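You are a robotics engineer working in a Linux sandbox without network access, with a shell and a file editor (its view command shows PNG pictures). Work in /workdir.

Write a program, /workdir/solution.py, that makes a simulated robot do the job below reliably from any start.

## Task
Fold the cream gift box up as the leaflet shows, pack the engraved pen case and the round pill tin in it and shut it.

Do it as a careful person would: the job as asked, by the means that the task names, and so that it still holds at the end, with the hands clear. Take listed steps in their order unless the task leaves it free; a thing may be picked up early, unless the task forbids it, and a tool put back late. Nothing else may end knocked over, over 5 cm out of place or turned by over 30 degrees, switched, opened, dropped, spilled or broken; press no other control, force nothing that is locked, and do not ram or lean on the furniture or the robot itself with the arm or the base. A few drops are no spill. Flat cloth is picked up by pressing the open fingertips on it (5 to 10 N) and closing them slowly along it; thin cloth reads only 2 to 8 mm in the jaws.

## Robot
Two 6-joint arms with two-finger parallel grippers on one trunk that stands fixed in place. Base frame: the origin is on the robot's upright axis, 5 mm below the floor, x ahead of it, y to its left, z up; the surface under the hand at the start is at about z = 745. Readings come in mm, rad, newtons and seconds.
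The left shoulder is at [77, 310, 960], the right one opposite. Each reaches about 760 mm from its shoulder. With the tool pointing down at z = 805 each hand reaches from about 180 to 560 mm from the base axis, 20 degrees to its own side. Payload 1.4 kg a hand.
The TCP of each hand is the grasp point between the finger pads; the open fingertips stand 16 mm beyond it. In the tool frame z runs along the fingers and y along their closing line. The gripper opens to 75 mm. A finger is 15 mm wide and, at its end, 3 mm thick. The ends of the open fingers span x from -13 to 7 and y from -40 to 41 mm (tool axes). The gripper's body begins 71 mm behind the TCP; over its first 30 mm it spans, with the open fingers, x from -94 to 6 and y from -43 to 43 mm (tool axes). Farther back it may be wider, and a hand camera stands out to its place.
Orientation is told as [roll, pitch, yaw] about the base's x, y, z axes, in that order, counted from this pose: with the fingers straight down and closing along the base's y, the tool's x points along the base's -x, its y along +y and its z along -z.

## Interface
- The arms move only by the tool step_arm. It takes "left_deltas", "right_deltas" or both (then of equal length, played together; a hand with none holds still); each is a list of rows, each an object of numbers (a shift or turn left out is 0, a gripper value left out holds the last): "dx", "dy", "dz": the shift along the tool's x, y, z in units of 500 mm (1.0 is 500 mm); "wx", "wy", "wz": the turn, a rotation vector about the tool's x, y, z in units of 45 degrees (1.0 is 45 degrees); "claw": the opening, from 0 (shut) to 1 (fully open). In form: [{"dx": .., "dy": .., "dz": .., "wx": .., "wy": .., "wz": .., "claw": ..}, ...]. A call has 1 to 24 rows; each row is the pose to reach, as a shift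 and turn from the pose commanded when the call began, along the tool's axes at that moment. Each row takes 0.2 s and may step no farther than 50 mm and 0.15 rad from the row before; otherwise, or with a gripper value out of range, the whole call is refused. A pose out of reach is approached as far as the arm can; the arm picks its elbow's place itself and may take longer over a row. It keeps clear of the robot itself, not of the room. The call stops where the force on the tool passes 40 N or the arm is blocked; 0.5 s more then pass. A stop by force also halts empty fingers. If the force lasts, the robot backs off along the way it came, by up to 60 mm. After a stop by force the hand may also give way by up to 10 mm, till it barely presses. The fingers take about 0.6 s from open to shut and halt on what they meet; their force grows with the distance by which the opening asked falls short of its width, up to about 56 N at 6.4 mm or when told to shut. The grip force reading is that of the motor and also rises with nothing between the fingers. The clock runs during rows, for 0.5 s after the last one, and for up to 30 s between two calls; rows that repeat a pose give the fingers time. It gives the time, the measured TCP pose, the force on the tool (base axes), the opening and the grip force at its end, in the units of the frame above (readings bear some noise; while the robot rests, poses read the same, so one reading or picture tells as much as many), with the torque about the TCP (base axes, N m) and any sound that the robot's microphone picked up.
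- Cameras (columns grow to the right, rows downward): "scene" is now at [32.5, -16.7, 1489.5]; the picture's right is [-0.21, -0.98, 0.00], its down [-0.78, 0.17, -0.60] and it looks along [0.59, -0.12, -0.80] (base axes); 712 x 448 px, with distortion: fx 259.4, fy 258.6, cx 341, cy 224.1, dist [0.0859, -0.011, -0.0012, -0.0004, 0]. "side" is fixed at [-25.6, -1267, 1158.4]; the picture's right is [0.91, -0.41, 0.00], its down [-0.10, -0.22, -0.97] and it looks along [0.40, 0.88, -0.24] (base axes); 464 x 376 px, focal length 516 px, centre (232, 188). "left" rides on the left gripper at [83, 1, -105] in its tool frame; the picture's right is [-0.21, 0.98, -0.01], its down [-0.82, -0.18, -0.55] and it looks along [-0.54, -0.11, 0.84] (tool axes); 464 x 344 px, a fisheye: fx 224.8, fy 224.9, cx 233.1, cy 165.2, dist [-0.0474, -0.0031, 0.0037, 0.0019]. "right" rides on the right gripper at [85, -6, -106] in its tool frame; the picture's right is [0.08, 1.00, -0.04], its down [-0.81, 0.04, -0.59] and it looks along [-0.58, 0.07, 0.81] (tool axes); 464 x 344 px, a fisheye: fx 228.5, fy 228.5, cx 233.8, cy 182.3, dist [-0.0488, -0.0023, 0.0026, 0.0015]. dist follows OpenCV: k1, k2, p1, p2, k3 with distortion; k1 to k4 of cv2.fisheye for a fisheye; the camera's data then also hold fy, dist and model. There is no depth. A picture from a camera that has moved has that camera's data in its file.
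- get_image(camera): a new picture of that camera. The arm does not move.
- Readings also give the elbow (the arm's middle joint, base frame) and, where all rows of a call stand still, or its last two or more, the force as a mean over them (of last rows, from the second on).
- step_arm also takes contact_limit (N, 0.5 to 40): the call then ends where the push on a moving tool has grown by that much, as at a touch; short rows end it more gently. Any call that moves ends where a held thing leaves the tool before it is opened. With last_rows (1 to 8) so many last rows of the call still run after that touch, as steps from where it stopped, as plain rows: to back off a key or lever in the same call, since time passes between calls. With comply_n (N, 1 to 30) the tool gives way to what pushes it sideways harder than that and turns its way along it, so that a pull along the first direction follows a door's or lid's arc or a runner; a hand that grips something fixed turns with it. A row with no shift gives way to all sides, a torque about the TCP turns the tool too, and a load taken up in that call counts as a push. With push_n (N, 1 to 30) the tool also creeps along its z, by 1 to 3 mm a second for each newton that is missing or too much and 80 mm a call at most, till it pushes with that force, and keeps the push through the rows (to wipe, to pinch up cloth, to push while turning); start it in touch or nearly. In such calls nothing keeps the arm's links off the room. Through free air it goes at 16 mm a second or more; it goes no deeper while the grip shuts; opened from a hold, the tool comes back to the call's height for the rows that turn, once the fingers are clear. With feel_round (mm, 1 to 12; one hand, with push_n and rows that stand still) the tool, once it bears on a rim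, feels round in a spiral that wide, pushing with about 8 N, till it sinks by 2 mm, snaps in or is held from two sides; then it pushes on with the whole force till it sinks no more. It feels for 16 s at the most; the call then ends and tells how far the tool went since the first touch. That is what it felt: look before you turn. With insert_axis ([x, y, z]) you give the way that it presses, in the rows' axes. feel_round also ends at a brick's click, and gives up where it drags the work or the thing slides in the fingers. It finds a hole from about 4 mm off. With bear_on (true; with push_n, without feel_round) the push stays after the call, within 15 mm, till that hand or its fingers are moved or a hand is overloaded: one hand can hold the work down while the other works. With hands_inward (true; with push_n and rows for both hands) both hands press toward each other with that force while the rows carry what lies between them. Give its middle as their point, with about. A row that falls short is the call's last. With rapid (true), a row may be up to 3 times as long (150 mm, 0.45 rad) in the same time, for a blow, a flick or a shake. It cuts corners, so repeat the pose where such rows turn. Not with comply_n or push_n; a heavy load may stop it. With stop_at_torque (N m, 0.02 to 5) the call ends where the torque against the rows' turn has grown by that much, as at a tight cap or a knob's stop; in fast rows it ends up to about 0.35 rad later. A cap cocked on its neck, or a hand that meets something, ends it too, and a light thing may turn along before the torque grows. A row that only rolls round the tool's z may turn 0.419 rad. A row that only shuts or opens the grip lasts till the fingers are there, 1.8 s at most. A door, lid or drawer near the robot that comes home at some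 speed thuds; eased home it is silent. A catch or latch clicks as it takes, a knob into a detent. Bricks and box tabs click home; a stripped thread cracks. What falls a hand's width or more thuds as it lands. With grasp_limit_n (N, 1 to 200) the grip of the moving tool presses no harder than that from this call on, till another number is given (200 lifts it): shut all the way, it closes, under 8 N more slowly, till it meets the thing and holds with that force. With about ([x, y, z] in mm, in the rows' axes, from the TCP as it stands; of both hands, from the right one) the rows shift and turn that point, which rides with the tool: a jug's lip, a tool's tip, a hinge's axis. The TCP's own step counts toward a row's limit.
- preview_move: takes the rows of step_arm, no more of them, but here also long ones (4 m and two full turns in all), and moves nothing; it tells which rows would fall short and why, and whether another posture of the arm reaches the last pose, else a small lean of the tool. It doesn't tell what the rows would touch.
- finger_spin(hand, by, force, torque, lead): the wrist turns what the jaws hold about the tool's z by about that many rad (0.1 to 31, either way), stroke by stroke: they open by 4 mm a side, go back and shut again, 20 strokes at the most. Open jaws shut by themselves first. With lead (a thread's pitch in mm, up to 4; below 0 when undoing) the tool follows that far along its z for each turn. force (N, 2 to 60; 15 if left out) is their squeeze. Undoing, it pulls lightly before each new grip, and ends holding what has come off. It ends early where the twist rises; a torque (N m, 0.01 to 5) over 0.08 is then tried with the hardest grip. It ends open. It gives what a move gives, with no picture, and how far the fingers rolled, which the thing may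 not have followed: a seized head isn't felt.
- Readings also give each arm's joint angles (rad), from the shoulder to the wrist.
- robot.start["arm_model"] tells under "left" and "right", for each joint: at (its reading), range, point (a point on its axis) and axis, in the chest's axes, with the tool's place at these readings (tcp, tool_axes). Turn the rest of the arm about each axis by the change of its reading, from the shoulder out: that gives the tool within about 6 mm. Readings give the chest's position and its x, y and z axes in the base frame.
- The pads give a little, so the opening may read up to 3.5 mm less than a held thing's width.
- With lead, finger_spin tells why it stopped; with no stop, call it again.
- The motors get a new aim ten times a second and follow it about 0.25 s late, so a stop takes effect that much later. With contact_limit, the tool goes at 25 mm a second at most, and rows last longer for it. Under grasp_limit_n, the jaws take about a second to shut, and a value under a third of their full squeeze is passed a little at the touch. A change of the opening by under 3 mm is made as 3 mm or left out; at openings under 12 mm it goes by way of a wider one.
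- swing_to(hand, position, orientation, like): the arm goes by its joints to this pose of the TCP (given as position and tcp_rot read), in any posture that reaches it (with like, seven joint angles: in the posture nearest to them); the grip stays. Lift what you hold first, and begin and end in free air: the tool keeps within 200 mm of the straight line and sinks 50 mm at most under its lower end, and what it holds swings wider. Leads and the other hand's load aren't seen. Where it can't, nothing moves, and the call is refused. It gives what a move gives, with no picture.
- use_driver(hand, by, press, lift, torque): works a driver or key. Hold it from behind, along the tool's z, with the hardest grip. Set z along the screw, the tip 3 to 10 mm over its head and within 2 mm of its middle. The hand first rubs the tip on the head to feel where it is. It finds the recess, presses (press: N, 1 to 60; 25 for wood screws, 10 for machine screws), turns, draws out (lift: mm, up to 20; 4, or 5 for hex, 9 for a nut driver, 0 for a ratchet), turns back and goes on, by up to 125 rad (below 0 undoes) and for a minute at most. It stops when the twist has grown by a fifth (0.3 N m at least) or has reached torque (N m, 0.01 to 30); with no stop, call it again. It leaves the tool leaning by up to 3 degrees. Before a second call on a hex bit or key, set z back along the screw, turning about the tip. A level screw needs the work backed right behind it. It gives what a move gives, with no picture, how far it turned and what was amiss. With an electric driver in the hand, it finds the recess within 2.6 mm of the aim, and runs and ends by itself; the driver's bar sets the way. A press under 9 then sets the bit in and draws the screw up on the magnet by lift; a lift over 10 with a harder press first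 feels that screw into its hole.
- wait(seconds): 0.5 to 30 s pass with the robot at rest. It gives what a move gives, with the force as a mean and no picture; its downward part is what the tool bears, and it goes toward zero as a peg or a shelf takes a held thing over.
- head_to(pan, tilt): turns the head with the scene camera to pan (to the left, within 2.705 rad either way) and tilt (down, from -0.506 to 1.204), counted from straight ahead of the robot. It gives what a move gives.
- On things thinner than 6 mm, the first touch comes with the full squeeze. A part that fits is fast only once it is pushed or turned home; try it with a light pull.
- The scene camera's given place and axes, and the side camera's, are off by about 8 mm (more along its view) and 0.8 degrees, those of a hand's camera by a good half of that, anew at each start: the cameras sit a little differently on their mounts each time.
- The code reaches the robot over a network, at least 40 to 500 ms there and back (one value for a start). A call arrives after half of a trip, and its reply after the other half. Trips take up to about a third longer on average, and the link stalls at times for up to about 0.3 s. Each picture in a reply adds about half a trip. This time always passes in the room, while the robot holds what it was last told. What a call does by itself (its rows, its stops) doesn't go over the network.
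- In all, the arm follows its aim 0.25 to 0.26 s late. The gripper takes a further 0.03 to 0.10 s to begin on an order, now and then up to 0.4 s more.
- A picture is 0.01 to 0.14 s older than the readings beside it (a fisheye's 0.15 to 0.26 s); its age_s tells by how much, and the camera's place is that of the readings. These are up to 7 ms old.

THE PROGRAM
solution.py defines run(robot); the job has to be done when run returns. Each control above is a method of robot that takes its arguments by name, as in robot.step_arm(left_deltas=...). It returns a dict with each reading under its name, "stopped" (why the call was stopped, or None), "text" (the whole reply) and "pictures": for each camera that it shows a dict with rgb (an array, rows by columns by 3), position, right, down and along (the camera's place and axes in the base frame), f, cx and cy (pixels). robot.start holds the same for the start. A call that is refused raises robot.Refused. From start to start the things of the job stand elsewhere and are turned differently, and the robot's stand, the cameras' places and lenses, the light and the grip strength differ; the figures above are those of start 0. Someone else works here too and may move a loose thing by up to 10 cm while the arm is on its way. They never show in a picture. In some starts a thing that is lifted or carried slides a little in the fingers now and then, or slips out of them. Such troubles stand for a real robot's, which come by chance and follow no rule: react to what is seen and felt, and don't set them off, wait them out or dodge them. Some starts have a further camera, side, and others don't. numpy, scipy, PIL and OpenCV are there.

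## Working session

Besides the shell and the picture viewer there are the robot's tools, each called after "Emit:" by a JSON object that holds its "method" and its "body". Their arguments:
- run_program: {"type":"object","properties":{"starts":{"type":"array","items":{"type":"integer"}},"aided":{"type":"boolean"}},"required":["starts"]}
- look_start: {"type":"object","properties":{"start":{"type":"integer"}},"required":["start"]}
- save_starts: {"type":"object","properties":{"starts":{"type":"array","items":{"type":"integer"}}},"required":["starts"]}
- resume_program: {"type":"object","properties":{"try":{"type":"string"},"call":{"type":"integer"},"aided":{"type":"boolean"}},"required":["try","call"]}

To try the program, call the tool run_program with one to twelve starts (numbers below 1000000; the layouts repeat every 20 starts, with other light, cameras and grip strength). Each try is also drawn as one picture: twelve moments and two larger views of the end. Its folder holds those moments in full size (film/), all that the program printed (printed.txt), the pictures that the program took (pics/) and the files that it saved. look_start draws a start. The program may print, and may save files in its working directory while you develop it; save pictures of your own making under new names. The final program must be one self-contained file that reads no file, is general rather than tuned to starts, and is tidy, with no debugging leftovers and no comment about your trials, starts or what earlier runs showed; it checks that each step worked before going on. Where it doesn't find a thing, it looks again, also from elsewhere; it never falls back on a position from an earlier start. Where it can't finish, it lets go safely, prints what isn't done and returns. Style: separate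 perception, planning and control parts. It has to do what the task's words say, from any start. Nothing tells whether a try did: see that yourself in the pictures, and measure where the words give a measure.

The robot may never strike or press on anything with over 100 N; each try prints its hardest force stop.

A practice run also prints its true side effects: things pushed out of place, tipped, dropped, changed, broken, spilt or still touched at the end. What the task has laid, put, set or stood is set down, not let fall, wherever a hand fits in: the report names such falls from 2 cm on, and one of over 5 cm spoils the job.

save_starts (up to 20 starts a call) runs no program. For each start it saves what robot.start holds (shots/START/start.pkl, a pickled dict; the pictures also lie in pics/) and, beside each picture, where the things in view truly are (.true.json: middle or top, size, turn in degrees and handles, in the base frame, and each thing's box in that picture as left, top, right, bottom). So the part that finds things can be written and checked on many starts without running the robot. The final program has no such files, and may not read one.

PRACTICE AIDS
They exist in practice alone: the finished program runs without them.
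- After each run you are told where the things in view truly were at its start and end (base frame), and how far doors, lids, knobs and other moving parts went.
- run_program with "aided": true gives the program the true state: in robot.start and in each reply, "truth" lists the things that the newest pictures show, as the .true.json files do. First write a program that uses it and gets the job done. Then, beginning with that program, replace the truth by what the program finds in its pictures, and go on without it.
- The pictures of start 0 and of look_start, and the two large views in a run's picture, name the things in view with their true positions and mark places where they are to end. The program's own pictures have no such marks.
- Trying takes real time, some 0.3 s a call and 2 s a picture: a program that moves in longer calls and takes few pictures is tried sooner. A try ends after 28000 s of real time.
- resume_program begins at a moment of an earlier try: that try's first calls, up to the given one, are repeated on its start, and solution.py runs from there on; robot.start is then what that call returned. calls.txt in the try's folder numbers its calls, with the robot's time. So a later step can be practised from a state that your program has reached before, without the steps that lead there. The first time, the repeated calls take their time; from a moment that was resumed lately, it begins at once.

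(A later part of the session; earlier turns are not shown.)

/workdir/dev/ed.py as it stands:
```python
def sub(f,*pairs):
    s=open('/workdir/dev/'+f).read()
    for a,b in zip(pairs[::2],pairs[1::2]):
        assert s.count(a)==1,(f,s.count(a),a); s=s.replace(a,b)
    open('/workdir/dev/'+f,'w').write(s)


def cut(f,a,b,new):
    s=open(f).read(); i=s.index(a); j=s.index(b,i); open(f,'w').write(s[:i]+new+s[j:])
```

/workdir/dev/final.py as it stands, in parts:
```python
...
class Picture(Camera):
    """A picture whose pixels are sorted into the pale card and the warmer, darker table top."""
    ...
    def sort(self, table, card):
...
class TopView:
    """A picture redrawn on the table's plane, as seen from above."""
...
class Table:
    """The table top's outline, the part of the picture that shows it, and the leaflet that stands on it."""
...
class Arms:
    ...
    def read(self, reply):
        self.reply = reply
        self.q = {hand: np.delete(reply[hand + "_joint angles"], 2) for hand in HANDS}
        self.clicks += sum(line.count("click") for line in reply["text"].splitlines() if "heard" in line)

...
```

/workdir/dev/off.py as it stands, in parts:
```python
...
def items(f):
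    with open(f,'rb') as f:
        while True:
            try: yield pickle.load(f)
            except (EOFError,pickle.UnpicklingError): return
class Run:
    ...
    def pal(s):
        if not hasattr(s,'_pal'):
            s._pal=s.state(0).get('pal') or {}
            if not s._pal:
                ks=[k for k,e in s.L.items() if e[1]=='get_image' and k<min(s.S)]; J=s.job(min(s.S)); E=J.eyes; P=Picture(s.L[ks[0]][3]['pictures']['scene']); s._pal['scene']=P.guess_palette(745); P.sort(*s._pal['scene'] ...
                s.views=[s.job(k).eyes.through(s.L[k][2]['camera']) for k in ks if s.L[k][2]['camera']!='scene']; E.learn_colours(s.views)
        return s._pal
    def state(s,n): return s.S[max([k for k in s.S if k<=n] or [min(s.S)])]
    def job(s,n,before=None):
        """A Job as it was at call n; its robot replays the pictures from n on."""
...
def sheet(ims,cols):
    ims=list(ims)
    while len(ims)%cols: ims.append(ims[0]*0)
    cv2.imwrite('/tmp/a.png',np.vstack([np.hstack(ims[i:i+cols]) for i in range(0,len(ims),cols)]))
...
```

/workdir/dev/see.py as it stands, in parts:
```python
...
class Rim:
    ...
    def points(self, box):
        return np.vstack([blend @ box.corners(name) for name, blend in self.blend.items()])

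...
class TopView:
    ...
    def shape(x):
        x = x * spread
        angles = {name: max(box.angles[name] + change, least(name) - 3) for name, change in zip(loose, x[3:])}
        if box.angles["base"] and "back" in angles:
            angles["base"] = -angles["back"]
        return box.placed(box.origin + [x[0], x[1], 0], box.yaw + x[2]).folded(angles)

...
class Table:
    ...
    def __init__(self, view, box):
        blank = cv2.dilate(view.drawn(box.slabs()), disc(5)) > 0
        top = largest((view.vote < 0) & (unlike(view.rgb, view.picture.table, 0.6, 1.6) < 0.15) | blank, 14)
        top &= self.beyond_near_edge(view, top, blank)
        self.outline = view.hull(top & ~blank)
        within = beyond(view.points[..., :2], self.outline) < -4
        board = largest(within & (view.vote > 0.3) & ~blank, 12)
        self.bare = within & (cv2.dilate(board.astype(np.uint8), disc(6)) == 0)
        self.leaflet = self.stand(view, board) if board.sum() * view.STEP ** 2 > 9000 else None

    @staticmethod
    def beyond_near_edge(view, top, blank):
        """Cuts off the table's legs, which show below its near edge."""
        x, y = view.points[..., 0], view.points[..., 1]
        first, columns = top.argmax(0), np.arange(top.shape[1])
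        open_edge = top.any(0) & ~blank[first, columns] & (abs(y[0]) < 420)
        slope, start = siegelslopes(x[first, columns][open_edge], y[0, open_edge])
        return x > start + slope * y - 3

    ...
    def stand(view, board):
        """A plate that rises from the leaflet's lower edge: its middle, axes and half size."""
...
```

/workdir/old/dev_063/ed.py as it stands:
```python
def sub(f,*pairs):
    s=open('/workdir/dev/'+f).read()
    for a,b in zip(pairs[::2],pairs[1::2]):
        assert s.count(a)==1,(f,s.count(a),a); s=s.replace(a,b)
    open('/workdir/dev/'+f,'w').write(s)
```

View /tmp/a.png

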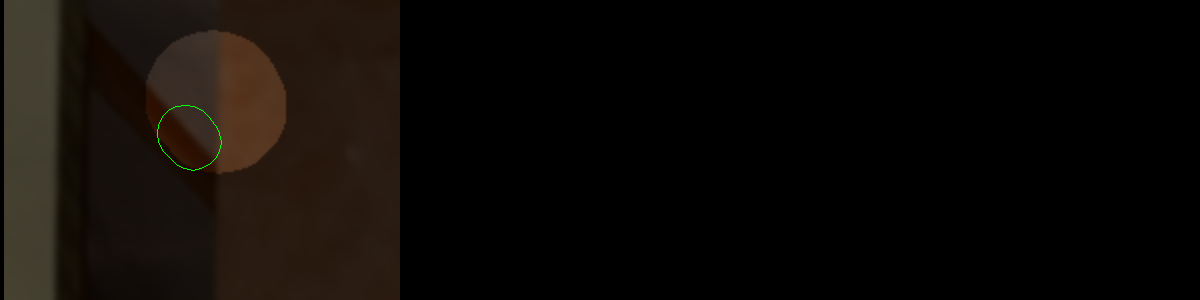

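```bash
cd /workdir/dev && cat > tb.py <<'E'
exec(open('/workdir/dev/off.py').read())
ims=[]
for r in sys.argv[1:]:
    R=Run(r); n=min(R.S); J=R.job(n); k=min(k for k,e in R.L.items() if e[1]=='get_image')
    P=Picture(R.L[k][3]['pictures']['scene']).sort(*R.pal()['scene']); P.pos,P.rot,P.bloom=R.state(0)['cam']
    V=TopView(P,J.eyes.height); T=Table(V,J.world.box); im=np.clip(V.rgb*1.3,0,255).astype(np.uint8)
    cv2.polylines(im,[((T.outline-V.CORNER)/V.STEP)[:,::-1].astype(np.int32)],True,(0,255,0),2); ims.append(cv2.resize(im[::-1,::-1,::-1],None,fx=.5,fy=.5,interpolation=cv2.INTER_AREA))
sheet(ims,4)
E
python tb.py 070:0 070:1 070:4 070:6 070:7 070:8 070:10 070:17 069:3 069:5 069:9 065:2; sed -n '/def spare_spots/,/def viewpoints/p' plan.py; sed -n '/def off_furniture/,/def off_box/p' plan.py
```

```text
    def spare_spots(self, name, taken):
        """Places for a thing on its side of the table that are clear of some balls; the best first."""
        world, thing, rated = self.world, self.world.things[name], []
        taken = np.vstack([taken, world.box.balls] + [t.balls for t in world.things.values() if t is not thing])
        for x, y, yaw in product(range(270, 560, 35), range(250, 640, 35), [0] if thing.round else [thing.yaw, 0]):
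            spot = thing.placed([x, np.copysign(y, thing.centre[1] - world.box.origin[1]), world.box.origin[2]], yaw)
            gap = min(apart(spot.balls, taken), self.off_furniture(spot.balls), -beyond(spot.balls[:, :2], world.table.outline).max() - 20)
            if gap > 28 and world.box.distances(spot.centre[None]).min() > 20:
                rated.append((np.linalg.norm(spot.centre - thing.centre) / 3 - min(gap, 100), spot))
        return [spot for _, spot in sorted(rated, key=lambda pair: pair[0])]

    def viewpoints(self, hand, count):
    def off_furniture(self, balls):
        """How far balls are from the robot's deck and from the leaflet."""
        p, r, table = balls[..., :3], balls[..., 3], self.world.table
        gaps = np.hypot(np.maximum(p[..., 0] - self.DECK_EDGE, 0), np.maximum(abs(p[..., 2] - self.DECK_MIDDLE) - self.DECK_HALF, 0)) - 12
        if table and table.leaflet:
            middle, axes, half = table.leaflet
            gaps = np.minimum(gaps, np.linalg.norm(np.maximum(abs((p - middle) @ axes) - half, 0), axis=-1) - 5 - self.world.doubt)
        return (gaps - r).min(-1)

    def off_things(self, balls, touch=()):
        return min([apart(balls[FINGERS * (name in touch):], thing.balls) for name, thing in self.world.things.items()], default=ENOUGH)

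    def on_table(self, balls):
        """How far fingertips that are down on the table are from its edge."""
        tips = balls[..., [0, FINGERS // 2], :3]
        return np.where(tips[..., 2] < self.world.box.origin[2] + 10, -beyond(tips[..., :2], self.world.table.outline), ENOUGH).min(-1)

    def off_edge(self, balls):
        """How far some balls are inside the table's edge."""
        return (-beyond(balls[..., :2], self.world.table.outline) - balls[..., 3]).min(-1)

    @staticmethod
    def off_box(balls, box, touch=()):
```

View /tmp/a.png

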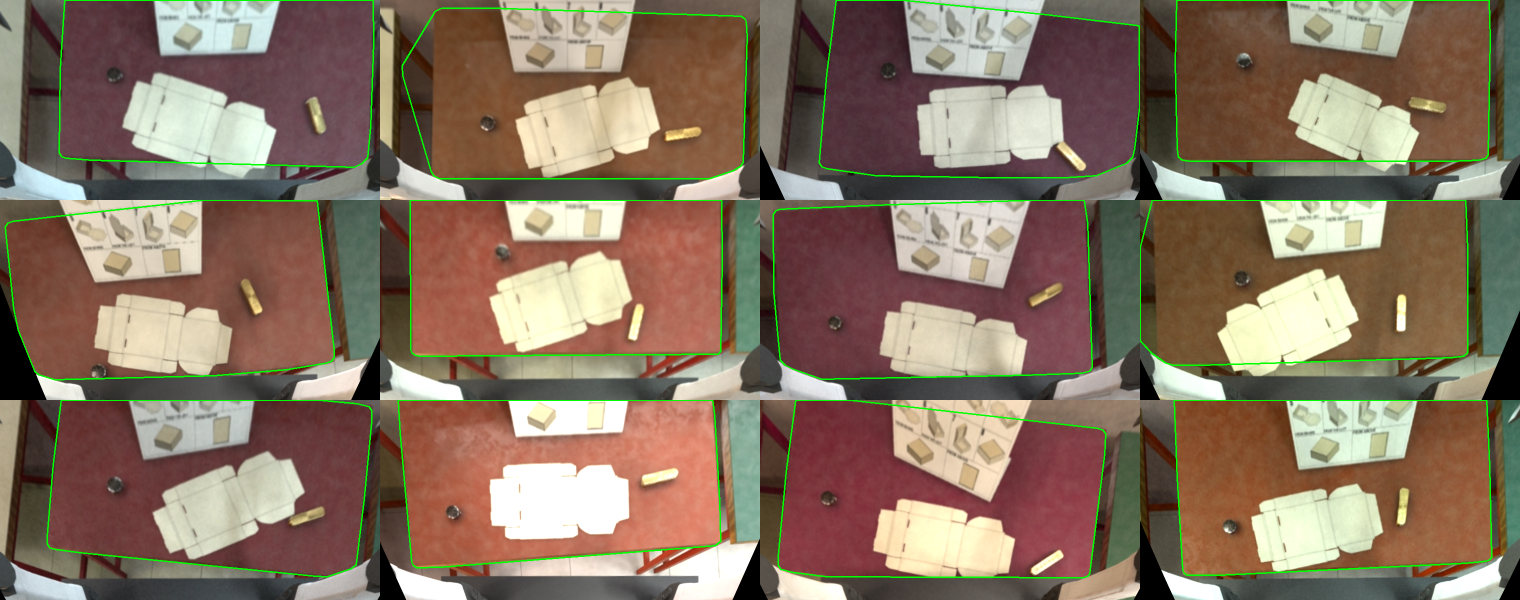

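```bash
cd /workdir/dev && python - <<'E'
from ed import sub, cut
sub('see.py',"self.beyond_near_edge(view, top, blank)","self.within_edges(view, top, blank)")
cut('see.py','    def beyond_near_edge(','    @staticmethod\n    def stand(','''    def within_edges(view, top, blank):
        """Cuts off the table's legs, which show below its near edge, and floor of a like colour beside it."""
        x, y = view.points[..., 0], view.points[..., 1]
        first, columns = top.argmax(0), np.arange(top.shape[1])
        open_edge = top.any(0) & ~blank[first, columns] & (abs(y[0]) < 420)
        slope, start = siegelslopes(x[first, columns][open_edge], y[0, open_edge])
        along = np.ma.array(y + slope * x, mask=~top)[abs(x[:, 0] - start - 340) < 240]
        right, left = np.percentile(along.min(1).compressed(), 70), np.percentile(along.max(1).compressed(), 30)
        return (x > start + slope * y - 3) & (y + slope * x > right - 3) & (y + slope * x < left + 3)

''')
E
bash mk lab.py; python tb.py 070:0 070:1 070:4 070:6 070:7 070:17 069:3 069:9
```

```text
(no output)
```

View /tmp/a.png

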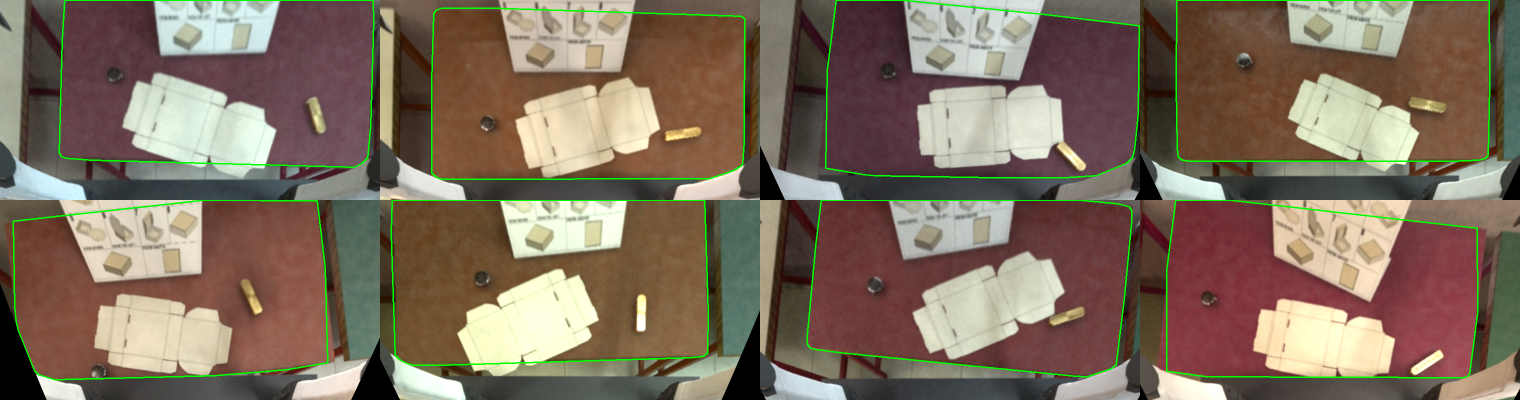

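Emit:
{"method": "run_program", "body": {"starts": [4,10,11,12,13,14,15,16,18,19], "aided": true}}

```text
start 4: the program ran to its end; ended at 1611 s after 711 calls; force stops 0; side effects: none; picture: runs/071_start4/film.png
truly, at the start (base frame, mm): cream gift box middle [389.0, -77.0, 739.0], turned -175.0 degrees; engraved pen case middle [273.0, -472.0, 747.0], turned -135.0 degrees; cream gift box inside top [389.0, -79.0, 740.0], turned -175.0 degrees; round pill tin middle [594.0, 244.0, 747.0], turned 17.0 degrees; cream gift box right back ear middle [269.0, -206.0, 739.0], turned to 0.0 degrees (shut 90.0, open 0.0); cream gift box back wall middle [399.0, -196.0, 739.0], turned to -0.0 degrees (shut 90.0, open 0.0); cream gift box right lid wing middle [290.0, -323.0, 739.0], turned to 0.0 degrees (shut 90.0, open 0.0); cream gift box lid middle [409.0, -309.0, 739.0], turned to 0.0 degrees (shut 90.0, open 0.0); cream gift box right side middle [259.0, -89.0, 739.0], turned to 0.0 degrees (shut 90.0, open 0.0); cream gift box left back ear middle [529.0, -184.0, 739.0], turned to 0.0 degrees (shut 90.0, open 0.0); cream gift box left lid wing middle [528.0, -303.0, 739.0], turned to 0.0 degrees (shut 90.0, open 0.0); cream gift box lid flap middle [418.0, -418.0, 739.0], turned to 0.0 degrees (shut 90.0, open 0.0); cream gift box left side middle [519.0, -66.0, 739.0], turned to 0.0 degrees (shut 90.0, open 0.0); cream gift box right front ear middle [249.0, 31.0, 739.0], turned to -0.0 degrees (shut 90.0, open 0.0); cream gift box front wall middle [379.0, 41.0, 739.0], turned to -0.0 degrees (shut 90.0, open 0.0); cream gift box wall top middle [376.0, 71.0, 739.0], turned to -0.0 degrees (shut 90.0, open 0.0)
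truly, at the end (base frame, mm): cream gift box middle [367.0, 86.0, 739.0], turned -178.0 degrees; engraved pen case middle [362.0, 43.0, 750.0], turned -178.0 degrees; round pill tin middle [362.0, 122.0, 750.0], turned -9.0 degrees; cream gift box wall top middle [364.0, 175.0, 792.0], turned to 80.8 degrees (shut 90.0, open 0.0); cream gift box front wall middle [364.0, 179.0, 765.0], turned to 89.5 degrees (shut 90.0, open 0.0); cream gift box left front ear middle [436.0, 178.0, 765.0], turned to 89.6 degrees (shut 90.0, open 0.0); cream gift box inner wall middle [364.0, 172.0, 766.0], turned to 98.4 degrees (shut 90.0, open 0.0); cream gift box lid flap middle [365.0, 167.0, 763.0], turned to 85.4 degrees (shut 90.0, open 0.0)
truly, parts that move: cream gift box right back ear turns from 90 (shut) to 0 (open) degrees: 0 at the start, -16.1 to 157.3 on the way, 89.8 at the end; cream gift box back wall turns from 90 (shut) to 0 (open) degrees: -0 at the start, -0.5 to 90.5 on the way, 87.8 at the end; cream gift box right lid wing turns from 90 (shut) to 0 (open) degrees: 0 at the start, 0 to 168.3 on the way, 95.4 at the end; cream gift box lid turns from 90 (shut) to 0 (open) degrees: 0 at the start, -2.3 to 94.4 on the way, 94.4 at the end; cream gift box right side turns from 90 (shut) to 0 (open) degrees: 0 at the start, 0 to 142.4 on the way, 89.6 at the end; cream gift box left back ear turns from 90 (shut) to 0 (open) degrees: 0 at the start, -9.4 to 156.8 on the way, 89.5 at the end; cream gift box left lid wing turns from 90 (shut) to 0 (open) degrees: 0 at the start, 0 to 172 on the way, 97.4 at the end; cream gift box lid flap turns from 90 (shut) to 0 (open) degrees: 0 at the start, 0 to 107.4 on the way, 85.4 at the end

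start 10: the program ran to its end; ended at 1534 s after 679 calls; force stops 0; side effects: none; picture: runs/071_start10/film.png
truly, at the start (base frame, mm): cream gift box middle [330.0, 62.0, 737.0], turned 169.0 degrees; engraved pen case middle [503.0, -383.0, 746.0], turned -63.0 degrees; cream gift box inside top [329.0, 60.0, 739.0], turned 169.0 degrees; round pill tin middle [405.0, 443.0, 746.0], turned -128.0 degrees; cream gift box lid flap middle [263.0, -277.0, 737.0], turned to 0.0 degrees (shut 90.0, open 0.0); cream gift box left lid wing middle [389.0, -193.0, 737.0], turned to 0.0 degrees (shut 90.0, open 0.0); cream gift box inner wall middle [364.0, 235.0, 737.0], turned to -0.0 degrees (shut 90.0, open 0.0); cream gift box right front ear middle [238.0, 202.0, 737.0], turned to -0.0 degrees (shut 90.0, open 0.0); cream gift box lid middle [284.0, -169.0, 737.0], turned to 0.0 degrees (shut 90.0, open 0.0); cream gift box wall top middle [358.0, 208.0, 737.0], turned to -0.0 degrees (shut 90.0, open 0.0); cream gift box front wall middle [353.0, 180.0, 737.0], turned to -0.0 degrees (shut 90.0, open 0.0); cream gift box right lid wing middle [178.0, -151.0, 737.0], turned to 0.0 degrees (shut 90.0, open 0.0)
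truly, at the end (base frame, mm): cream gift box middle [389.0, 56.0, 737.0], turned -176.0 degrees; engraved pen case middle [390.0, 13.0, 749.0], turned 5.0 degrees; cream gift box inside top [389.0, 54.0, 739.0], turned -176.0 degrees; round pill tin middle [383.0, 84.0, 749.0], turned -123.0 degrees; cream gift box wall top middle [383.0, 147.0, 788.0], turned to 80.6 degrees (shut 90.0, open 0.0); cream gift box front wall middle [383.0, 150.0, 763.0], turned to 89.5 degrees (shut 90.0, open 0.0); cream gift box inner wall middle [383.0, 143.0, 764.0], turned to 98.5 degrees (shut 90.0, open 0.0); cream gift box left front ear middle [446.0, 152.0, 762.0], turned to 89.6 degrees (shut 90.0, open 0.0); cream gift box lid flap middle [384.0, 139.0, 760.0], turned to 85.3 degrees (shut 90.0, open 0.0)
truly, parts that move: cream gift box lid flap turns from 90 (shut) to 0 (open) degrees: 0 at the start, 0 to 100.3 on the way, 85.3 at the end; cream gift box left lid wing turns from 90 (shut) to 0 (open) degrees: 0 at the start, 0 to 170.2 on the way, 97 at the end; cream gift box inner wall turns from 90 (shut) to 0 (open) degrees: -0 at the start, -0 to 108.4 on the way, 98.5 at the end; cream gift box right front ear turns from 90 (shut) to 0 (open) degrees: -0 at the start, -18.6 to 156.8 on the way, 89.6 at the end; cream gift box lid turns from 90 (shut) to 0 (open) degrees: 0 at the start, -2 to 94.4 on the way, 94.4 at the end; cream gift box wall top turns from 90 (shut) to 0 (open) degrees: -0 at the start, -0.4 to 101.1 on the way, 80.6 at the end; cream gift box front wall turns from 90 (shut) to 0 (open) degrees: -0 at the start, -1 to 90.9 on the way, 89.5 at the end; cream gift box right lid wing turns from 90 (shut) to 0 (open) degrees: 0 at the start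, 0 to 172 on the way, 97.6 at the end

start 11: the program ran to its end; ended at 1600 s after 696 calls; force stops 0; side effects: none; picture: runs/071_start11/film.png
truly, at the start (base frame, mm): cream gift box middle [435.0, -7.0, 745.0], turned 152.0 degrees; engraved pen case middle [516.0, -359.0, 753.0], turned -171.0 degrees; cream gift box inside top [434.0, -9.0, 746.0], turned 152.0 degrees; round pill tin middle [591.0, 289.0, 753.0], turned -37.0 degrees; cream gift box lid middle [328.0, -206.0, 745.0], turned to 0.0 degrees (shut 90.0, open 0.0); cream gift box back wall middle [380.0, -109.0, 745.0], turned to -0.0 degrees (shut 90.0, open 0.0); cream gift box left lid wing middle [421.0, -259.0, 745.0], turned to 0.0 degrees (shut 90.0, open 0.0); cream gift box right lid wing middle [232.0, -158.0, 745.0], turned to 0.0 degrees (shut 90.0, open 0.0); cream gift box left back ear middle [484.0, -164.0, 745.0], turned to 0.0 degrees (shut 90.0, open 0.0); cream gift box right back ear middle [277.0, -53.0, 745.0], turned to 0.0 degrees (shut 90.0, open 0.0); cream gift box lid flap middle [278.0, -299.0, 745.0], turned to 0.0 degrees (shut 90.0, open 0.0); cream gift box left side middle [539.0, -63.0, 745.0], turned to 0.0 degrees (shut 90.0, open 0.0); cream gift box right side middle [331.0, 49.0, 745.0], turned to 0.0 degrees (shut 90.0, open 0.0); cream gift box front wall middle [489.0, 95.0, 745.0], turned to -0.0 degrees (shut 90.0, open 0.0); cream gift box right front ear middle [386.0, 152.0, 745.0], turned to -0.0 degrees (shut 90.0, open 0.0); cream gift box left front ear middle [594.0, 40.0, 745.0], turned to -0.0 degrees (shut 90.0, open 0.0)
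truly, at the end (base frame, mm): cream gift box middle [384.0, 71.0, 745.0], turned -180.0 degrees; engraved pen case middle [380.0, 29.0, 756.0], turned -180.0 degrees; cream gift box inside top [384.0, 70.0, 746.0], turned -180.0 degrees; round pill tin middle [384.0, 107.0, 756.0], turned -128.0 degrees; cream gift box wall top middle [384.0, 160.0, 793.0], turned to 80.5 degrees (shut 90.0, open 0.0); cream gift box front wall middle [384.0, 163.0, 769.0], turned to 89.5 degrees (shut 90.0, open 0.0); cream gift box inner wall middle [384.0, 156.0, 770.0], turned to 98.6 degrees (shut 90.0, open 0.0); cream gift box left front ear middle [448.0, 160.0, 768.0], turned to 89.6 degrees (shut 90.0, open 0.0); cream gift box right front ear middle [318.0, 160.0, 769.0], turned to 89.6 degrees (shut 90.0, open 0.0); cream gift box lid flap middle [384.0, 152.0, 766.0], turned to 84.9 degrees (shut 90.0, open 0.0)
truly, parts that move: cream gift box lid turns from 90 (shut) to 0 (open) degrees: 0 at the start, -2.3 to 94.7 on the way, 94.7 at the end; cream gift box back wall turns from 90 (shut) to 0 (open) degrees: -0 at the start, -1 to 90.5 on the way, 87.5 at the end; cream gift box left lid wing turns from 90 (shut) to 0 (open) degrees: 0 at the start, 0 to 171.4 on the way, 97.2 at the end; cream gift box right lid wing turns from 90 (shut) to 0 (open) degrees: 0 at the start, 0 to 171.7 on the way, 95.4 at the end; cream gift box left back ear turns from 90 (shut) to 0 (open) degrees: 0 at the start, -5.1 to 156.3 on the way, 89.5 at the end; cream gift box right back ear turns from 90 (shut) to 0 (open) degrees: 0 at the start, -20.5 to 157 on the way, 89.7 at the end; cream gift box lid flap turns from 90 (shut) to 0 (open) degrees: 0 at the start, 0 to 98.7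 on the way, 84.9 at the end; cream gift box left side turns from 90 (shut) to 0 (open) degrees: 0 at the start, 0 to 136.9 on the way, 91.6 at the end

start 12: the program ran to its end; ended at 1671 s after 657 calls; force stops 0; side effects: none; picture: runs/071_start12/film.png
truly, at the start (base frame, mm): cream gift box middle [352.0, 49.0, 737.0], turned 152.0 degrees; engraved pen case middle [470.0, -336.0, 745.0], turned 19.0 degrees; cream gift box inside top [351.0, 47.0, 738.0], turned 152.0 degrees; round pill tin middle [461.0, 439.0, 745.0], turned 37.0 degrees; cream gift box lid middle [245.0, -148.0, 737.0], turned to 0.0 degrees (shut 90.0, open 0.0); cream gift box back wall middle [297.0, -52.0, 737.0], turned to -0.0 degrees (shut 90.0, open 0.0); cream gift box left lid wing middle [337.0, -201.0, 737.0], turned to 0.0 degrees (shut 90.0, open 0.0); cream gift box left back ear middle [399.0, -106.0, 737.0], turned to 0.0 degrees (shut 90.0, open 0.0); cream gift box right lid wing middle [151.0, -101.0, 737.0], turned to 0.0 degrees (shut 90.0, open 0.0); cream gift box right back ear middle [196.0, 3.0, 737.0], turned to 0.0 degrees (shut 90.0, open 0.0); cream gift box lid flap middle [196.0, -241.0, 737.0], turned to 0.0 degrees (shut 90.0, open 0.0); cream gift box left side middle [453.0, -6.0, 737.0], turned to 0.0 degrees (shut 90.0, open 0.0); cream gift box right side middle [250.0, 104.0, 737.0], turned to 0.0 degrees (shut 90.0, open 0.0); cream gift box front wall middle [406.0, 150.0, 737.0], turned to -0.0 degrees (shut 90.0, open 0.0); cream gift box left front ear middle [508.0, 96.0, 737.0], turned to -0.0 degrees (shut 90.0, open 0.0); cream gift box wall top middle [419.0, 173.0, 737.0], turned to -0.0 degrees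 (shut 90.0, open 0.0)
truly, at the end (base frame, mm): cream gift box middle [364.0, 58.0, 737.0], turned 179.0 degrees; engraved pen case middle [361.0, 15.0, 748.0], turned -1.0 degrees; cream gift box inside top [364.0, 56.0, 738.0], turned 179.0 degrees; round pill tin middle [363.0, 89.0, 748.0], turned 35.0 degrees; cream gift box wall top middle [366.0, 146.0, 784.0], turned to 80.6 degrees (shut 90.0, open 0.0)
truly, parts that move: cream gift box lid turns from 90 (shut) to 0 (open) degrees: 0 at the start, -2.2 to 94.7 on the way, 94.7 at the end; cream gift box back wall turns from 90 (shut) to 0 (open) degrees: -0 at the start, -0.6 to 90.5 on the way, 87.5 at the end; cream gift box left lid wing turns from 90 (shut) to 0 (open) degrees: 0 at the start, 0 to 170.7 on the way, 96.9 at the end; cream gift box left back ear turns from 90 (shut) to 0 (open) degrees: 0 at the start, -18 to 156.1 on the way, 89.7 at the end; cream gift box right lid wing turns from 90 (shut) to 0 (open) degrees: 0 at the start, 0 to 167.8 on the way, 94.5 at the end; cream gift box right back ear turns from 90 (shut) to 0 (open) degrees: 0 at the start, -21.2 to 156.8 on the way, 89.7 at the end; cream gift box lid flap turns from 90 (shut) to 0 (open) degrees: 0 at the start, 0 to 100.1 on the way, 84.9 at the end; cream gift box left side turns from 90 (shut) to 0 (open) degrees: 0 at the start, 0 to 142.4 on the way, 89.6 at the end

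start 13: the program ran to its end; ended at 1520 s after 638 calls; force stops 0; side effects: none; picture: runs/071_start13/film.png
truly, at the start (base frame, mm): cream gift box middle [387.0, 42.0, 739.0], turned 161.0 degrees; engraved pen case middle [414.0, -369.0, 748.0], turned -3.0 degrees; cream gift box inside top [387.0, 41.0, 741.0], turned 161.0 degrees; round pill tin middle [481.0, 361.0, 747.0], turned -28.0 degrees; cream gift box lid middle [317.0, -159.0, 739.0], turned to 0.0 degrees (shut 90.0, open 0.0); cream gift box right front ear middle [312.0, 182.0, 739.0], turned to -0.0 degrees (shut 90.0, open 0.0); cream gift box front wall middle [424.0, 146.0, 739.0], turned to -0.0 degrees (shut 90.0, open 0.0); cream gift box back wall middle [351.0, -61.0, 739.0], turned to -0.0 degrees (shut 90.0, open 0.0); cream gift box wall top middle [434.0, 174.0, 739.0], turned to -0.0 degrees (shut 90.0, open 0.0); cream gift box inner wall middle [443.0, 202.0, 739.0], turned to -0.0 degrees (shut 90.0, open 0.0); cream gift box right lid wing middle [215.0, -127.0, 739.0], turned to 0.0 degrees (shut 90.0, open 0.0); cream gift box right side middle [277.0, 81.0, 739.0], turned to 0.0 degrees (shut 90.0, open 0.0); cream gift box right back ear middle [241.0, -21.0, 739.0], turned to 0.0 degrees (shut 90.0, open 0.0); cream gift box left lid wing middle [416.0, -198.0, 739.0], turned to 0.0 degrees (shut 90.0, open 0.0); cream gift box lid flap middle [284.0, -253.0, 739.0], turned to 0.0 degrees (shut 90.0, open 0.0); cream gift box left back ear middle [462.0, -99.0, 739.0], turned to 0.0 degrees (shut 90.0, open 0.0)
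truly, at the end (base frame, mm): cream gift box middle [378.0, 74.0, 739.0], turned 178.0 degrees; engraved pen case middle [375.0, 37.0, 751.0], turned -2.0 degrees; cream gift box inside top [378.0, 72.0, 741.0], turned 178.0 degrees; round pill tin middle [378.0, 105.0, 750.0], turned -31.0 degrees; cream gift box wall top middle [381.0, 153.0, 794.0], turned to 81.6 degrees (shut 90.0, open 0.0); cream gift box front wall middle [381.0, 156.0, 766.0], turned to 89.5 degrees (shut 90.0, open 0.0); cream gift box inner wall middle [381.0, 149.0, 768.0], turned to 97.5 degrees (shut 90.0, open 0.0); cream gift box left front ear middle [443.0, 151.0, 766.0], turned to 89.6 degrees (shut 90.0, open 0.0); cream gift box right front ear middle [319.0, 155.0, 766.0], turned to 89.6 degrees (shut 90.0, open 0.0); cream gift box lid flap middle [381.0, 145.0, 764.0], turned to 85.2 degrees (shut 90.0, open 0.0)
truly, parts that move: cream gift box lid turns from 90 (shut) to 0 (open) degrees: 0 at the start, -1.9 to 94.6 on the way, 94.6 at the end; cream gift box right front ear turns from 90 (shut) to 0 (open) degrees: -0 at the start, -18.4 to 156.5 on the way, 89.6 at the end; cream gift box front wall turns from 90 (shut) to 0 (open) degrees: -0 at the start, -0.6 to 90.7 on the way, 89.5 at the end; cream gift box back wall turns from 90 (shut) to 0 (open) degrees: -0 at the start, -0.8 to 90.5 on the way, 87.8 at the end; cream gift box wall top turns from 90 (shut) to 0 (open) degrees: -0 at the start, -0.3 to 101.2 on the way, 81.6 at the end; cream gift box inner wall turns from 90 (shut) to 0 (open) degrees: -0 at the start, -0 to 110.3 on the way, 97.5 at the end; cream gift box right lid wing turns from 90 (shut) to 0 (open) degrees: 0 at the start, 0 to 169.7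 on the way, 96.2 at the end; cream gift box right side turns from 90 (shut) to 0 (open) degrees: 0 at the start, 0 to 142.8 on the way, 89.7 at the end

start 14: the program ran to its end; ended at 1835 s after 787 calls; force stops 0; side effects: none; picture: runs/071_start14/film.png
truly, at the start (base frame, mm): cream gift box middle [332.0, -74.0, 740.0], turned 173.0 degrees; engraved pen case middle [255.0, -479.0, 749.0], turned 144.0 degrees; cream gift box inside top [332.0, -76.0, 742.0], turned 173.0 degrees; round pill tin middle [364.0, 266.0, 749.0], turned -85.0 degrees; cream gift box back wall middle [317.0, -192.0, 740.0], turned to -0.0 degrees (shut 90.0, open 0.0); cream gift box right front ear middle [222.0, 64.0, 740.0], turned to -0.0 degrees (shut 90.0, open 0.0); cream gift box front wall middle [347.0, 44.0, 740.0], turned to -0.0 degrees (shut 90.0, open 0.0); cream gift box wall top middle [351.0, 71.0, 740.0], turned to -0.0 degrees (shut 90.0, open 0.0); cream gift box lid middle [302.0, -305.0, 740.0], turned to 0.0 degrees (shut 90.0, open 0.0); cream gift box right side middle [206.0, -58.0, 740.0], turned to 0.0 degrees (shut 90.0, open 0.0); cream gift box inner wall middle [354.0, 97.0, 740.0], turned to 0.0 degrees (shut 90.0, open 0.0); cream gift box left back ear middle [443.0, -208.0, 740.0], turned to 0.0 degrees (shut 90.0, open 0.0); cream gift box right back ear middle [191.0, -175.0, 740.0], turned to 0.0 degrees (shut 90.0, open 0.0); cream gift box left lid wing middle [418.0, -323.0, 740.0], turned to 0.0 degrees (shut 90.0, open 0.0); cream gift box right lid wing middle [186.0, -293.0, 740.0], turned to 0.0 degrees (shut 90.0, open 0.0); cream gift box left side middle [458.0, -90.0, 740.0], turned to 0.0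 degrees (shut 90.0, open 0.0)
truly, at the end (base frame, mm): cream gift box middle [405.0, 23.0, 740.0], turned -180.0 degrees; engraved pen case middle [401.0, -21.0, 752.0], turned -179.0 degrees; cream gift box inside top [405.0, 21.0, 742.0], turned -180.0 degrees; round pill tin middle [401.0, 53.0, 752.0], turned -84.0 degrees; cream gift box leaflet middle [633.0, -218.0, 872.0], turned -95.0 degrees; cream gift box wall top middle [404.0, 115.0, 789.0], turned to 79.7 degrees (shut 90.0, open 0.0)
truly, parts that move: cream gift box back wall turns from 90 (shut) to 0 (open) degrees: -0 at the start, -0.8 to 90.5 on the way, 87.5 at the end; cream gift box right front ear turns from 90 (shut) to 0 (open) degrees: -0 at the start, -16.6 to 156.7 on the way, 89.6 at the end; cream gift box front wall turns from 90 (shut) to 0 (open) degrees: -0 at the start, -1.9 to 91.5 on the way, 89.5 at the end; cream gift box wall top turns from 90 (shut) to 0 (open) degrees: -0 at the start, -0.6 to 99.3 on the way, 79.7 at the end; cream gift box lid turns from 90 (shut) to 0 (open) degrees: 0 at the start, -2.5 to 94.5 on the way, 94.5 at the end; cream gift box right side turns from 90 (shut) to 0 (open) degrees: 0 at the start, 0 to 143.4 on the way, 89.6 at the end; cream gift box inner wall turns from 90 (shut) to 0 (open) degrees: 0 at the start, 0 to 109.6 on the way, 99.3 at the end; cream gift box left back ear turns from 90 (shut) to 0 (open) degrees: 0 at the start, -11.2 to 156.4 on the way, 89.5 at the end

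start 15: the program ran to its end; ended at 1563 s after 685 calls; force stops 0; side effects: none; picture: runs/071_start15/film.png
truly, at the start (base frame, mm): cream gift box middle [444.0, -12.0, 742.0], turned 165.0 degrees; engraved pen case middle [352.0, -460.0, 750.0], turned 52.0 degrees; cream gift box inside top [444.0, -14.0, 743.0], turned 165.0 degrees; round pill tin middle [488.0, 357.0, 750.0], turned 110.0 degrees; cream gift box lid flap middle [355.0, -349.0, 742.0], turned to 0.0 degrees (shut 90.0, open 0.0); cream gift box lid middle [384.0, -241.0, 742.0], turned to 0.0 degrees (shut 90.0, open 0.0); cream gift box left lid wing middle [498.0, -275.0, 742.0], turned to 0.0 degrees (shut 90.0, open 0.0); cream gift box right lid wing middle [268.0, -214.0, 742.0], turned to 0.0 degrees (shut 90.0, open 0.0); cream gift box right front ear middle [351.0, 140.0, 742.0], turned to -0.0 degrees (shut 90.0, open 0.0); cream gift box inner wall middle [490.0, 160.0, 742.0], turned to 0.0 degrees (shut 90.0, open 0.0); cream gift box wall top middle [483.0, 133.0, 742.0], turned to -0.0 degrees (shut 90.0, open 0.0)
truly, at the end (base frame, mm): cream gift box middle [443.0, 28.0, 742.0], turned 178.0 degrees; engraved pen case middle [439.0, -16.0, 753.0], turned -2.0 degrees; cream gift box inside top [443.0, 26.0, 743.0], turned 178.0 degrees; round pill tin middle [439.0, 61.0, 753.0], turned 108.0 degrees; cream gift box wall top middle [446.0, 121.0, 793.0], turned to 80.0 degrees (shut 90.0, open 0.0)
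truly, parts that move: cream gift box lid flap turns from 90 (shut) to 0 (open) degrees: 0 at the start, 0 to 105.5 on the way, 85.4 at the end; cream gift box lid turns from 90 (shut) to 0 (open) degrees: 0 at the start, -2.5 to 94.4 on the way, 94.4 at the end; cream gift box left lid wing turns from 90 (shut) to 0 (open) degrees: 0 at the start, 0 to 168.8 on the way, 94.8 at the end; cream gift box right lid wing turns from 90 (shut) to 0 (open) degrees: 0 at the start, 0 to 167.3 on the way, 93.7 at the end; cream gift box right front ear turns from 90 (shut) to 0 (open) degrees: -0 at the start, -22 to 157 on the way, 89.6 at the end; cream gift box inner wall turns from 90 (shut) to 0 (open) degrees: 0 at the start, 0 to 109.9 on the way, 99.1 at the end; cream gift box wall top turns from 90 (shut) to 0 (open) degrees: -0 at the start, -0.4 to 98.4 on the way, 80 at the end; cream gift box front wall turns from 90 (shut) to 0 (open) degrees: -0 at the start, -0.8 to 91 on the way, 89.5 at the end

start 16: the program ran to its end; ended at 1682 s after 641 calls; force stops 0; side effects: none; picture: runs/071_start16/film.png
truly, at the start (base frame, mm): cream gift box middle [332.0, 33.0, 748.0], turned -146.0 degrees; engraved pen case middle [336.0, -359.0, 756.0], turned -16.0 degrees; cream gift box inside top [333.0, 31.0, 749.0], turned -146.0 degrees; round pill tin middle [483.0, 320.0, 756.0], turned 128.0 degrees; cream gift box front wall middle [271.0, 125.0, 748.0], turned to -0.0 degrees (shut 90.0, open 0.0); cream gift box wall top middle [255.0, 148.0, 748.0], turned to -0.0 degrees (shut 90.0, open 0.0); cream gift box inner wall middle [239.0, 172.0, 748.0], turned to -0.0 degrees (shut 90.0, open 0.0); cream gift box left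 front ear middle [371.0, 192.0, 748.0], turned to -0.0 degrees (shut 90.0, open 0.0); cream gift box left side middle [433.0, 100.0, 748.0], turned to 0.0 degrees (shut 90.0, open 0.0); cream gift box right back ear middle [292.0, -126.0, 748.0], turned to 0.0 degrees (shut 90.0, open 0.0); cream gift box right side middle [231.0, -34.0, 748.0], turned to 0.0 degrees (shut 90.0, open 0.0); cream gift box right front ear middle [170.0, 58.0, 748.0], turned to -0.0 degrees (shut 90.0, open 0.0); cream gift box back wall middle [393.0, -59.0, 748.0], turned to -0.0 degrees (shut 90.0, open 0.0); cream gift box right lid wing middle [361.0, -211.0, 748.0], turned to 0.0 degrees (shut 90.0, open 0.0); cream gift box left back ear middle [493.0, 8.0, 748.0], turned to 0.0 degrees (shut 90.0, open 0.0); cream gift box lid middle [452.0, -147.0, 748.0], turned to 0.0 degrees (shut 90.0, open 0.0)
truly, at the end (base frame, mm): cream gift box middle [394.0, 56.0, 748.0], turned 176.0 degrees; engraved pen case middle [392.0, 16.0, 759.0], turned -3.0 degrees; cream gift box inside top [394.0, 55.0, 749.0], turned 176.0 degrees; round pill tin middle [395.0, 87.0, 759.0], turned 124.0 degrees; cream gift box wall top middle [400.0, 138.0, 799.0], turned to 80.8 degrees (shut 90.0, open 0.0); cream gift box front wall middle [400.0, 141.0, 773.0], turned to 89.5 degrees (shut 90.0, open 0.0); cream gift box inner wall middle [400.0, 134.0, 775.0], turned to 98.4 degrees (shut 90.0, open 0.0); cream gift box right front ear middle [333.0, 143.0, 773.0], turned to 89.6 degrees (shut 90.0, open 0.0); cream gift box lid flap middle [399.0, 130.0, 771.0], turned to 85.0 degrees (shut 90.0, open 0.0); cream gift box left front ear middle [466.0, 134.0, 773.0], turned to 89.6 degrees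 (shut 90.0, open 0.0)
truly, parts that move: cream gift box front wall turns from 90 (shut) to 0 (open) degrees: -0 at the start, -0.1 to 90.6 on the way, 89.5 at the end; cream gift box wall top turns from 90 (shut) to 0 (open) degrees: -0 at the start, -0.3 to 98.2 on the way, 80.8 at the end; cream gift box inner wall turns from 90 (shut) to 0 (open) degrees: -0 at the start, -0 to 107.6 on the way, 98.4 at the end; cream gift box left front ear turns from 90 (shut) to 0 (open) degrees: -0 at the start, -23.5 to 156.2 on the way, 89.6 at the end; cream gift box left side turns from 90 (shut) to 0 (open) degrees: 0 at the start, 0 to 144.6 on the way, 89.7 at the end; cream gift box right back ear turns from 90 (shut) to 0 (open) degrees: 0 at the start, -33.3 to 157.1 on the way, 89.8 at the end; cream gift box right side turns from 90 (shut) to 0 (open) degrees: 0 at the start, 0 to 148.1 on the way, 89.7 at the end; cream gift box right front ear turns from 90 (shut) to 0 (open) degrees: -0 at the start, -33.5 to 156.6 on the way, 89.6 at the end

start 18: the program ran to its end; ended at 1708 s after 692 calls; force stops 0; side effects: none; picture: runs/071_start18/film.png
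truly, at the start (base frame, mm): cream gift box middle [354.0, 124.0, 748.0], turned 169.0 degrees; engraved pen case middle [241.0, -335.0, 757.0], turned 54.0 degrees; cream gift box inside top [354.0, 123.0, 750.0], turned 169.0 degrees; round pill tin middle [372.0, 451.0, 757.0], turned 94.0 degrees; cream gift box inner wall middle [386.0, 288.0, 748.0], turned to -0.0 degrees (shut 90.0, open 0.0); cream gift box wall top middle [381.0, 259.0, 748.0], turned to -0.0 degrees (shut 90.0, open 0.0); cream gift box front wall middle [375.0, 230.0, 748.0], turned to -0.0 degrees (shut 90.0, open 0.0); cream gift box right front ear middle [250.0, 254.0, 748.0], turned to -0.0 degrees (shut 90.0, open 0.0); cream gift box left front ear middle [500.0, 206.0, 748.0], turned to -0.0 degrees (shut 90.0, open 0.0); cream gift box right side middle [230.0, 148.0, 748.0], turned to 0.0 degrees (shut 90.0, open 0.0); cream gift box lid flap middle [296.0, -177.0, 748.0], turned to 0.0 degrees (shut 90.0, open 0.0); cream gift box left side middle [479.0, 100.0, 748.0], turned to 0.0 degrees (shut 90.0, open 0.0); cream gift box back wall middle [334.0, 19.0, 748.0], turned to -0.0 degrees (shut 90.0, open 0.0); cream gift box right back ear middle [209.0, 44.0, 748.0], turned to 0.0 degrees (shut 90.0, open 0.0); cream gift box lid middle [315.0, -82.0, 748.0], turned to 0.0 degrees (shut 90.0, open 0.0); cream gift box left lid wing middle [429.0, -107.0, 748.0], turned to 0.0 degrees (shut 90.0, open 0.0)
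truly, at the end (base frame, mm): cream gift box middle [362.0, 60.0, 748.0], turned -173.0 degrees; engraved pen case middle [365.0, 24.0, 760.0], turned 7.0 degrees; cream gift box inside top [362.0, 59.0, 750.0], turned -173.0 degrees; round pill tin middle [356.0, 88.0, 760.0], turned 71.0 degrees; cream gift box wall top middle [352.0, 137.0, 802.0], turned to 80.2 degrees (shut 90.0, open 0.0); cream gift box left front ear middle [422.0, 146.0, 775.0], turned to 89.6 degrees (shut 90.0, open 0.0)
truly, parts that move: cream gift box inner wall turns from 90 (shut) to 0 (open) degrees: -0 at the start, -0 to 108.8 on the way, 98.9 at the end; cream gift box wall top turns from 90 (shut) to 0 (open) degrees: -0 at the start, -0.6 to 98.1 on the way, 80.2 at the end; cream gift box front wall turns from 90 (shut) to 0 (open) degrees: -0 at the start, -0.6 to 90.8 on the way, 89.6 at the end; cream gift box right front ear turns from 90 (shut) to 0 (open) degrees: -0 at the start, -13.2 to 156.4 on the way, 89.6 at the end; cream gift box left front ear turns from 90 (shut) to 0 (open) degrees: -0 at the start, -12.5 to 156.7 on the way, 89.6 at the end; cream gift box right side turns from 90 (shut) to 0 (open) degrees: 0 at the start, 0 to 142.5 on the way, 89.7 at the end; cream gift box lid flap turns from 90 (shut) to 0 (open) degrees: 0 at the start, 0 to 110.2 on the way, 85.1 at the end; cream gift box left side turns from 90 (shut) to 0 (open) degrees: 0 at the start, 0 to 140.6 on the way, 90.1 at the end

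start 19: the program ran to its end; ended at 1627 s after 736 calls; force stops 0; side effects: none; picture: runs/071_start19/film.png
truly, at the start (base frame, mm): cream gift box middle [307.0, -66.0, 751.0], turned 171.0 degrees; engraved pen case middle [408.0, -514.0, 760.0], turned -177.0 degrees; cream gift box inside top [307.0, -67.0, 753.0], turned 171.0 degrees; round pill tin middle [299.0, 316.0, 759.0], turned 135.0 degrees; cream gift box front wall middle [323.0, 43.0, 751.0], turned to -0.0 degrees (shut 90.0, open 0.0); cream gift box wall top middle [328.0, 72.0, 751.0], turned to -0.0 degrees (shut 90.0, open 0.0); cream gift box right front ear middle [201.0, 61.0, 751.0], turned to -0.0 degrees (shut 90.0, open 0.0); cream gift box inner wall middle [332.0, 101.0, 751.0], turned to -0.0 degrees (shut 90.0, open 0.0); cream gift box right side middle [184.0, -47.0, 751.0], turned to 0.0 degrees (shut 90.0, open 0.0); cream gift box left front ear middle [445.0, 24.0, 751.0], turned to -0.0 degrees (shut 90.0, open 0.0); cream gift box left side middle [429.0, -84.0, 751.0], turned to 0.0 degrees (shut 90.0, open 0.0); cream gift box lid flap middle [260.0, -376.0, 751.0], turned to 0.0 degrees (shut 90.0, open 0.0); cream gift box back wall middle [290.0, -174.0, 751.0], turned to -0.0 degrees (shut 90.0, open 0.0); cream gift box right back ear middle [168.0, -155.0, 751.0], turned to 0.0 degrees (shut 90.0, open 0.0); cream gift box left back ear middle [413.0, -192.0, 751.0], turned to 0.0 degrees (shut 90.0, open 0.0); cream gift box lid middle [275.0, -277.0, 751.0], turned to 0.0 degrees (shut 90.0, open 0.0)
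truly, at the end (base frame, mm): cream gift box middle [442.0, 263.0, 751.0], turned 174.0 degrees; engraved pen case middle [408.0, -514.0, 760.0], turned -177.0 degrees; cream gift box inside top [442.0, 262.0, 753.0], turned 174.0 degrees; round pill tin middle [266.0, 391.0, 759.0], turned 134.0 degrees; cream gift box wall top middle [451.0, 343.0, 804.0], turned to 80.0 degrees (shut 90.0, open 0.0); cream gift box inner wall middle [450.0, 339.0, 779.0], turned to 99.1 degrees (shut 90.0, open 0.0); cream gift box front wall middle [451.0, 346.0, 777.0], turned to 89.6 degrees (shut 90.0, open 0.0); cream gift box right side middle [345.0, 273.0, 777.0], turned to 88.7 degrees (shut 90.0, open 0.0); cream gift box left front ear middle [517.0, 336.0, 777.0], turned to 89.6 degrees (shut 90.0, open 0.0); cream gift box leaflet middle [600.0, -234.0, 882.0], turned -92.0 degrees; cream gift box left side middle [539.0, 253.0, 777.0], turned to 91.4 degrees (shut 90.0, open 0.0); cream gift box right back ear middle [366.0, 190.0, 778.0], turned to 88.8 degrees (shut 90.0, open 0.0); cream gift box left back ear middle [501.0, 176.0, 777.0], turned to 88.8 degrees (shut 90.0, open 0.0); cream gift box right lid wing middle [333.0, 82.0, 833.0], turned to 98.3 degrees (shut 90.0, open 0.0); cream gift box back wall middle [431.0, 157.0, 764.0], turned to 28.9 degrees (shut 90.0, open 0.0)
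truly, parts that move: cream gift box front wall turns from 90 (shut) to 0 (open) degrees: -0 at the start, -0.9 to 90.7 on the way, 89.6 at the end; cream gift box wall top turns from 90 (shut) to 0 (open) degrees: -0 at the start, -0.3 to 98 on the way, 80 at the end; cream gift box right front ear turns from 90 (shut) to 0 (open) degrees: -0 at the start, -18.9 to 156.4 on the way, 89.6 at the end; cream gift box inner wall turns from 90 (shut) to 0 (open) degrees: -0 at the start, -0 to 110.7 on the way, 99.1 at the end; cream gift box right side turns from 90 (shut) to 0 (open) degrees: 0 at the start, 0 to 144.3 on the way, 88.7 at the end; cream gift box left front ear turns from 90 (shut) to 0 (open) degrees: -0 at the start, -10.7 to 157.2 on the way, 89.6 at the end; cream gift box left side turns from 90 (shut) to 0 (open) degrees: 0 at the start, 0 to 139.7 on the way, 91.4 at the end; cream gift box lid flap turns from 90 (shut) to 0 (open) degrees: 0 at the start, 0 to 104.1 on the way, 57.2 at the end
```

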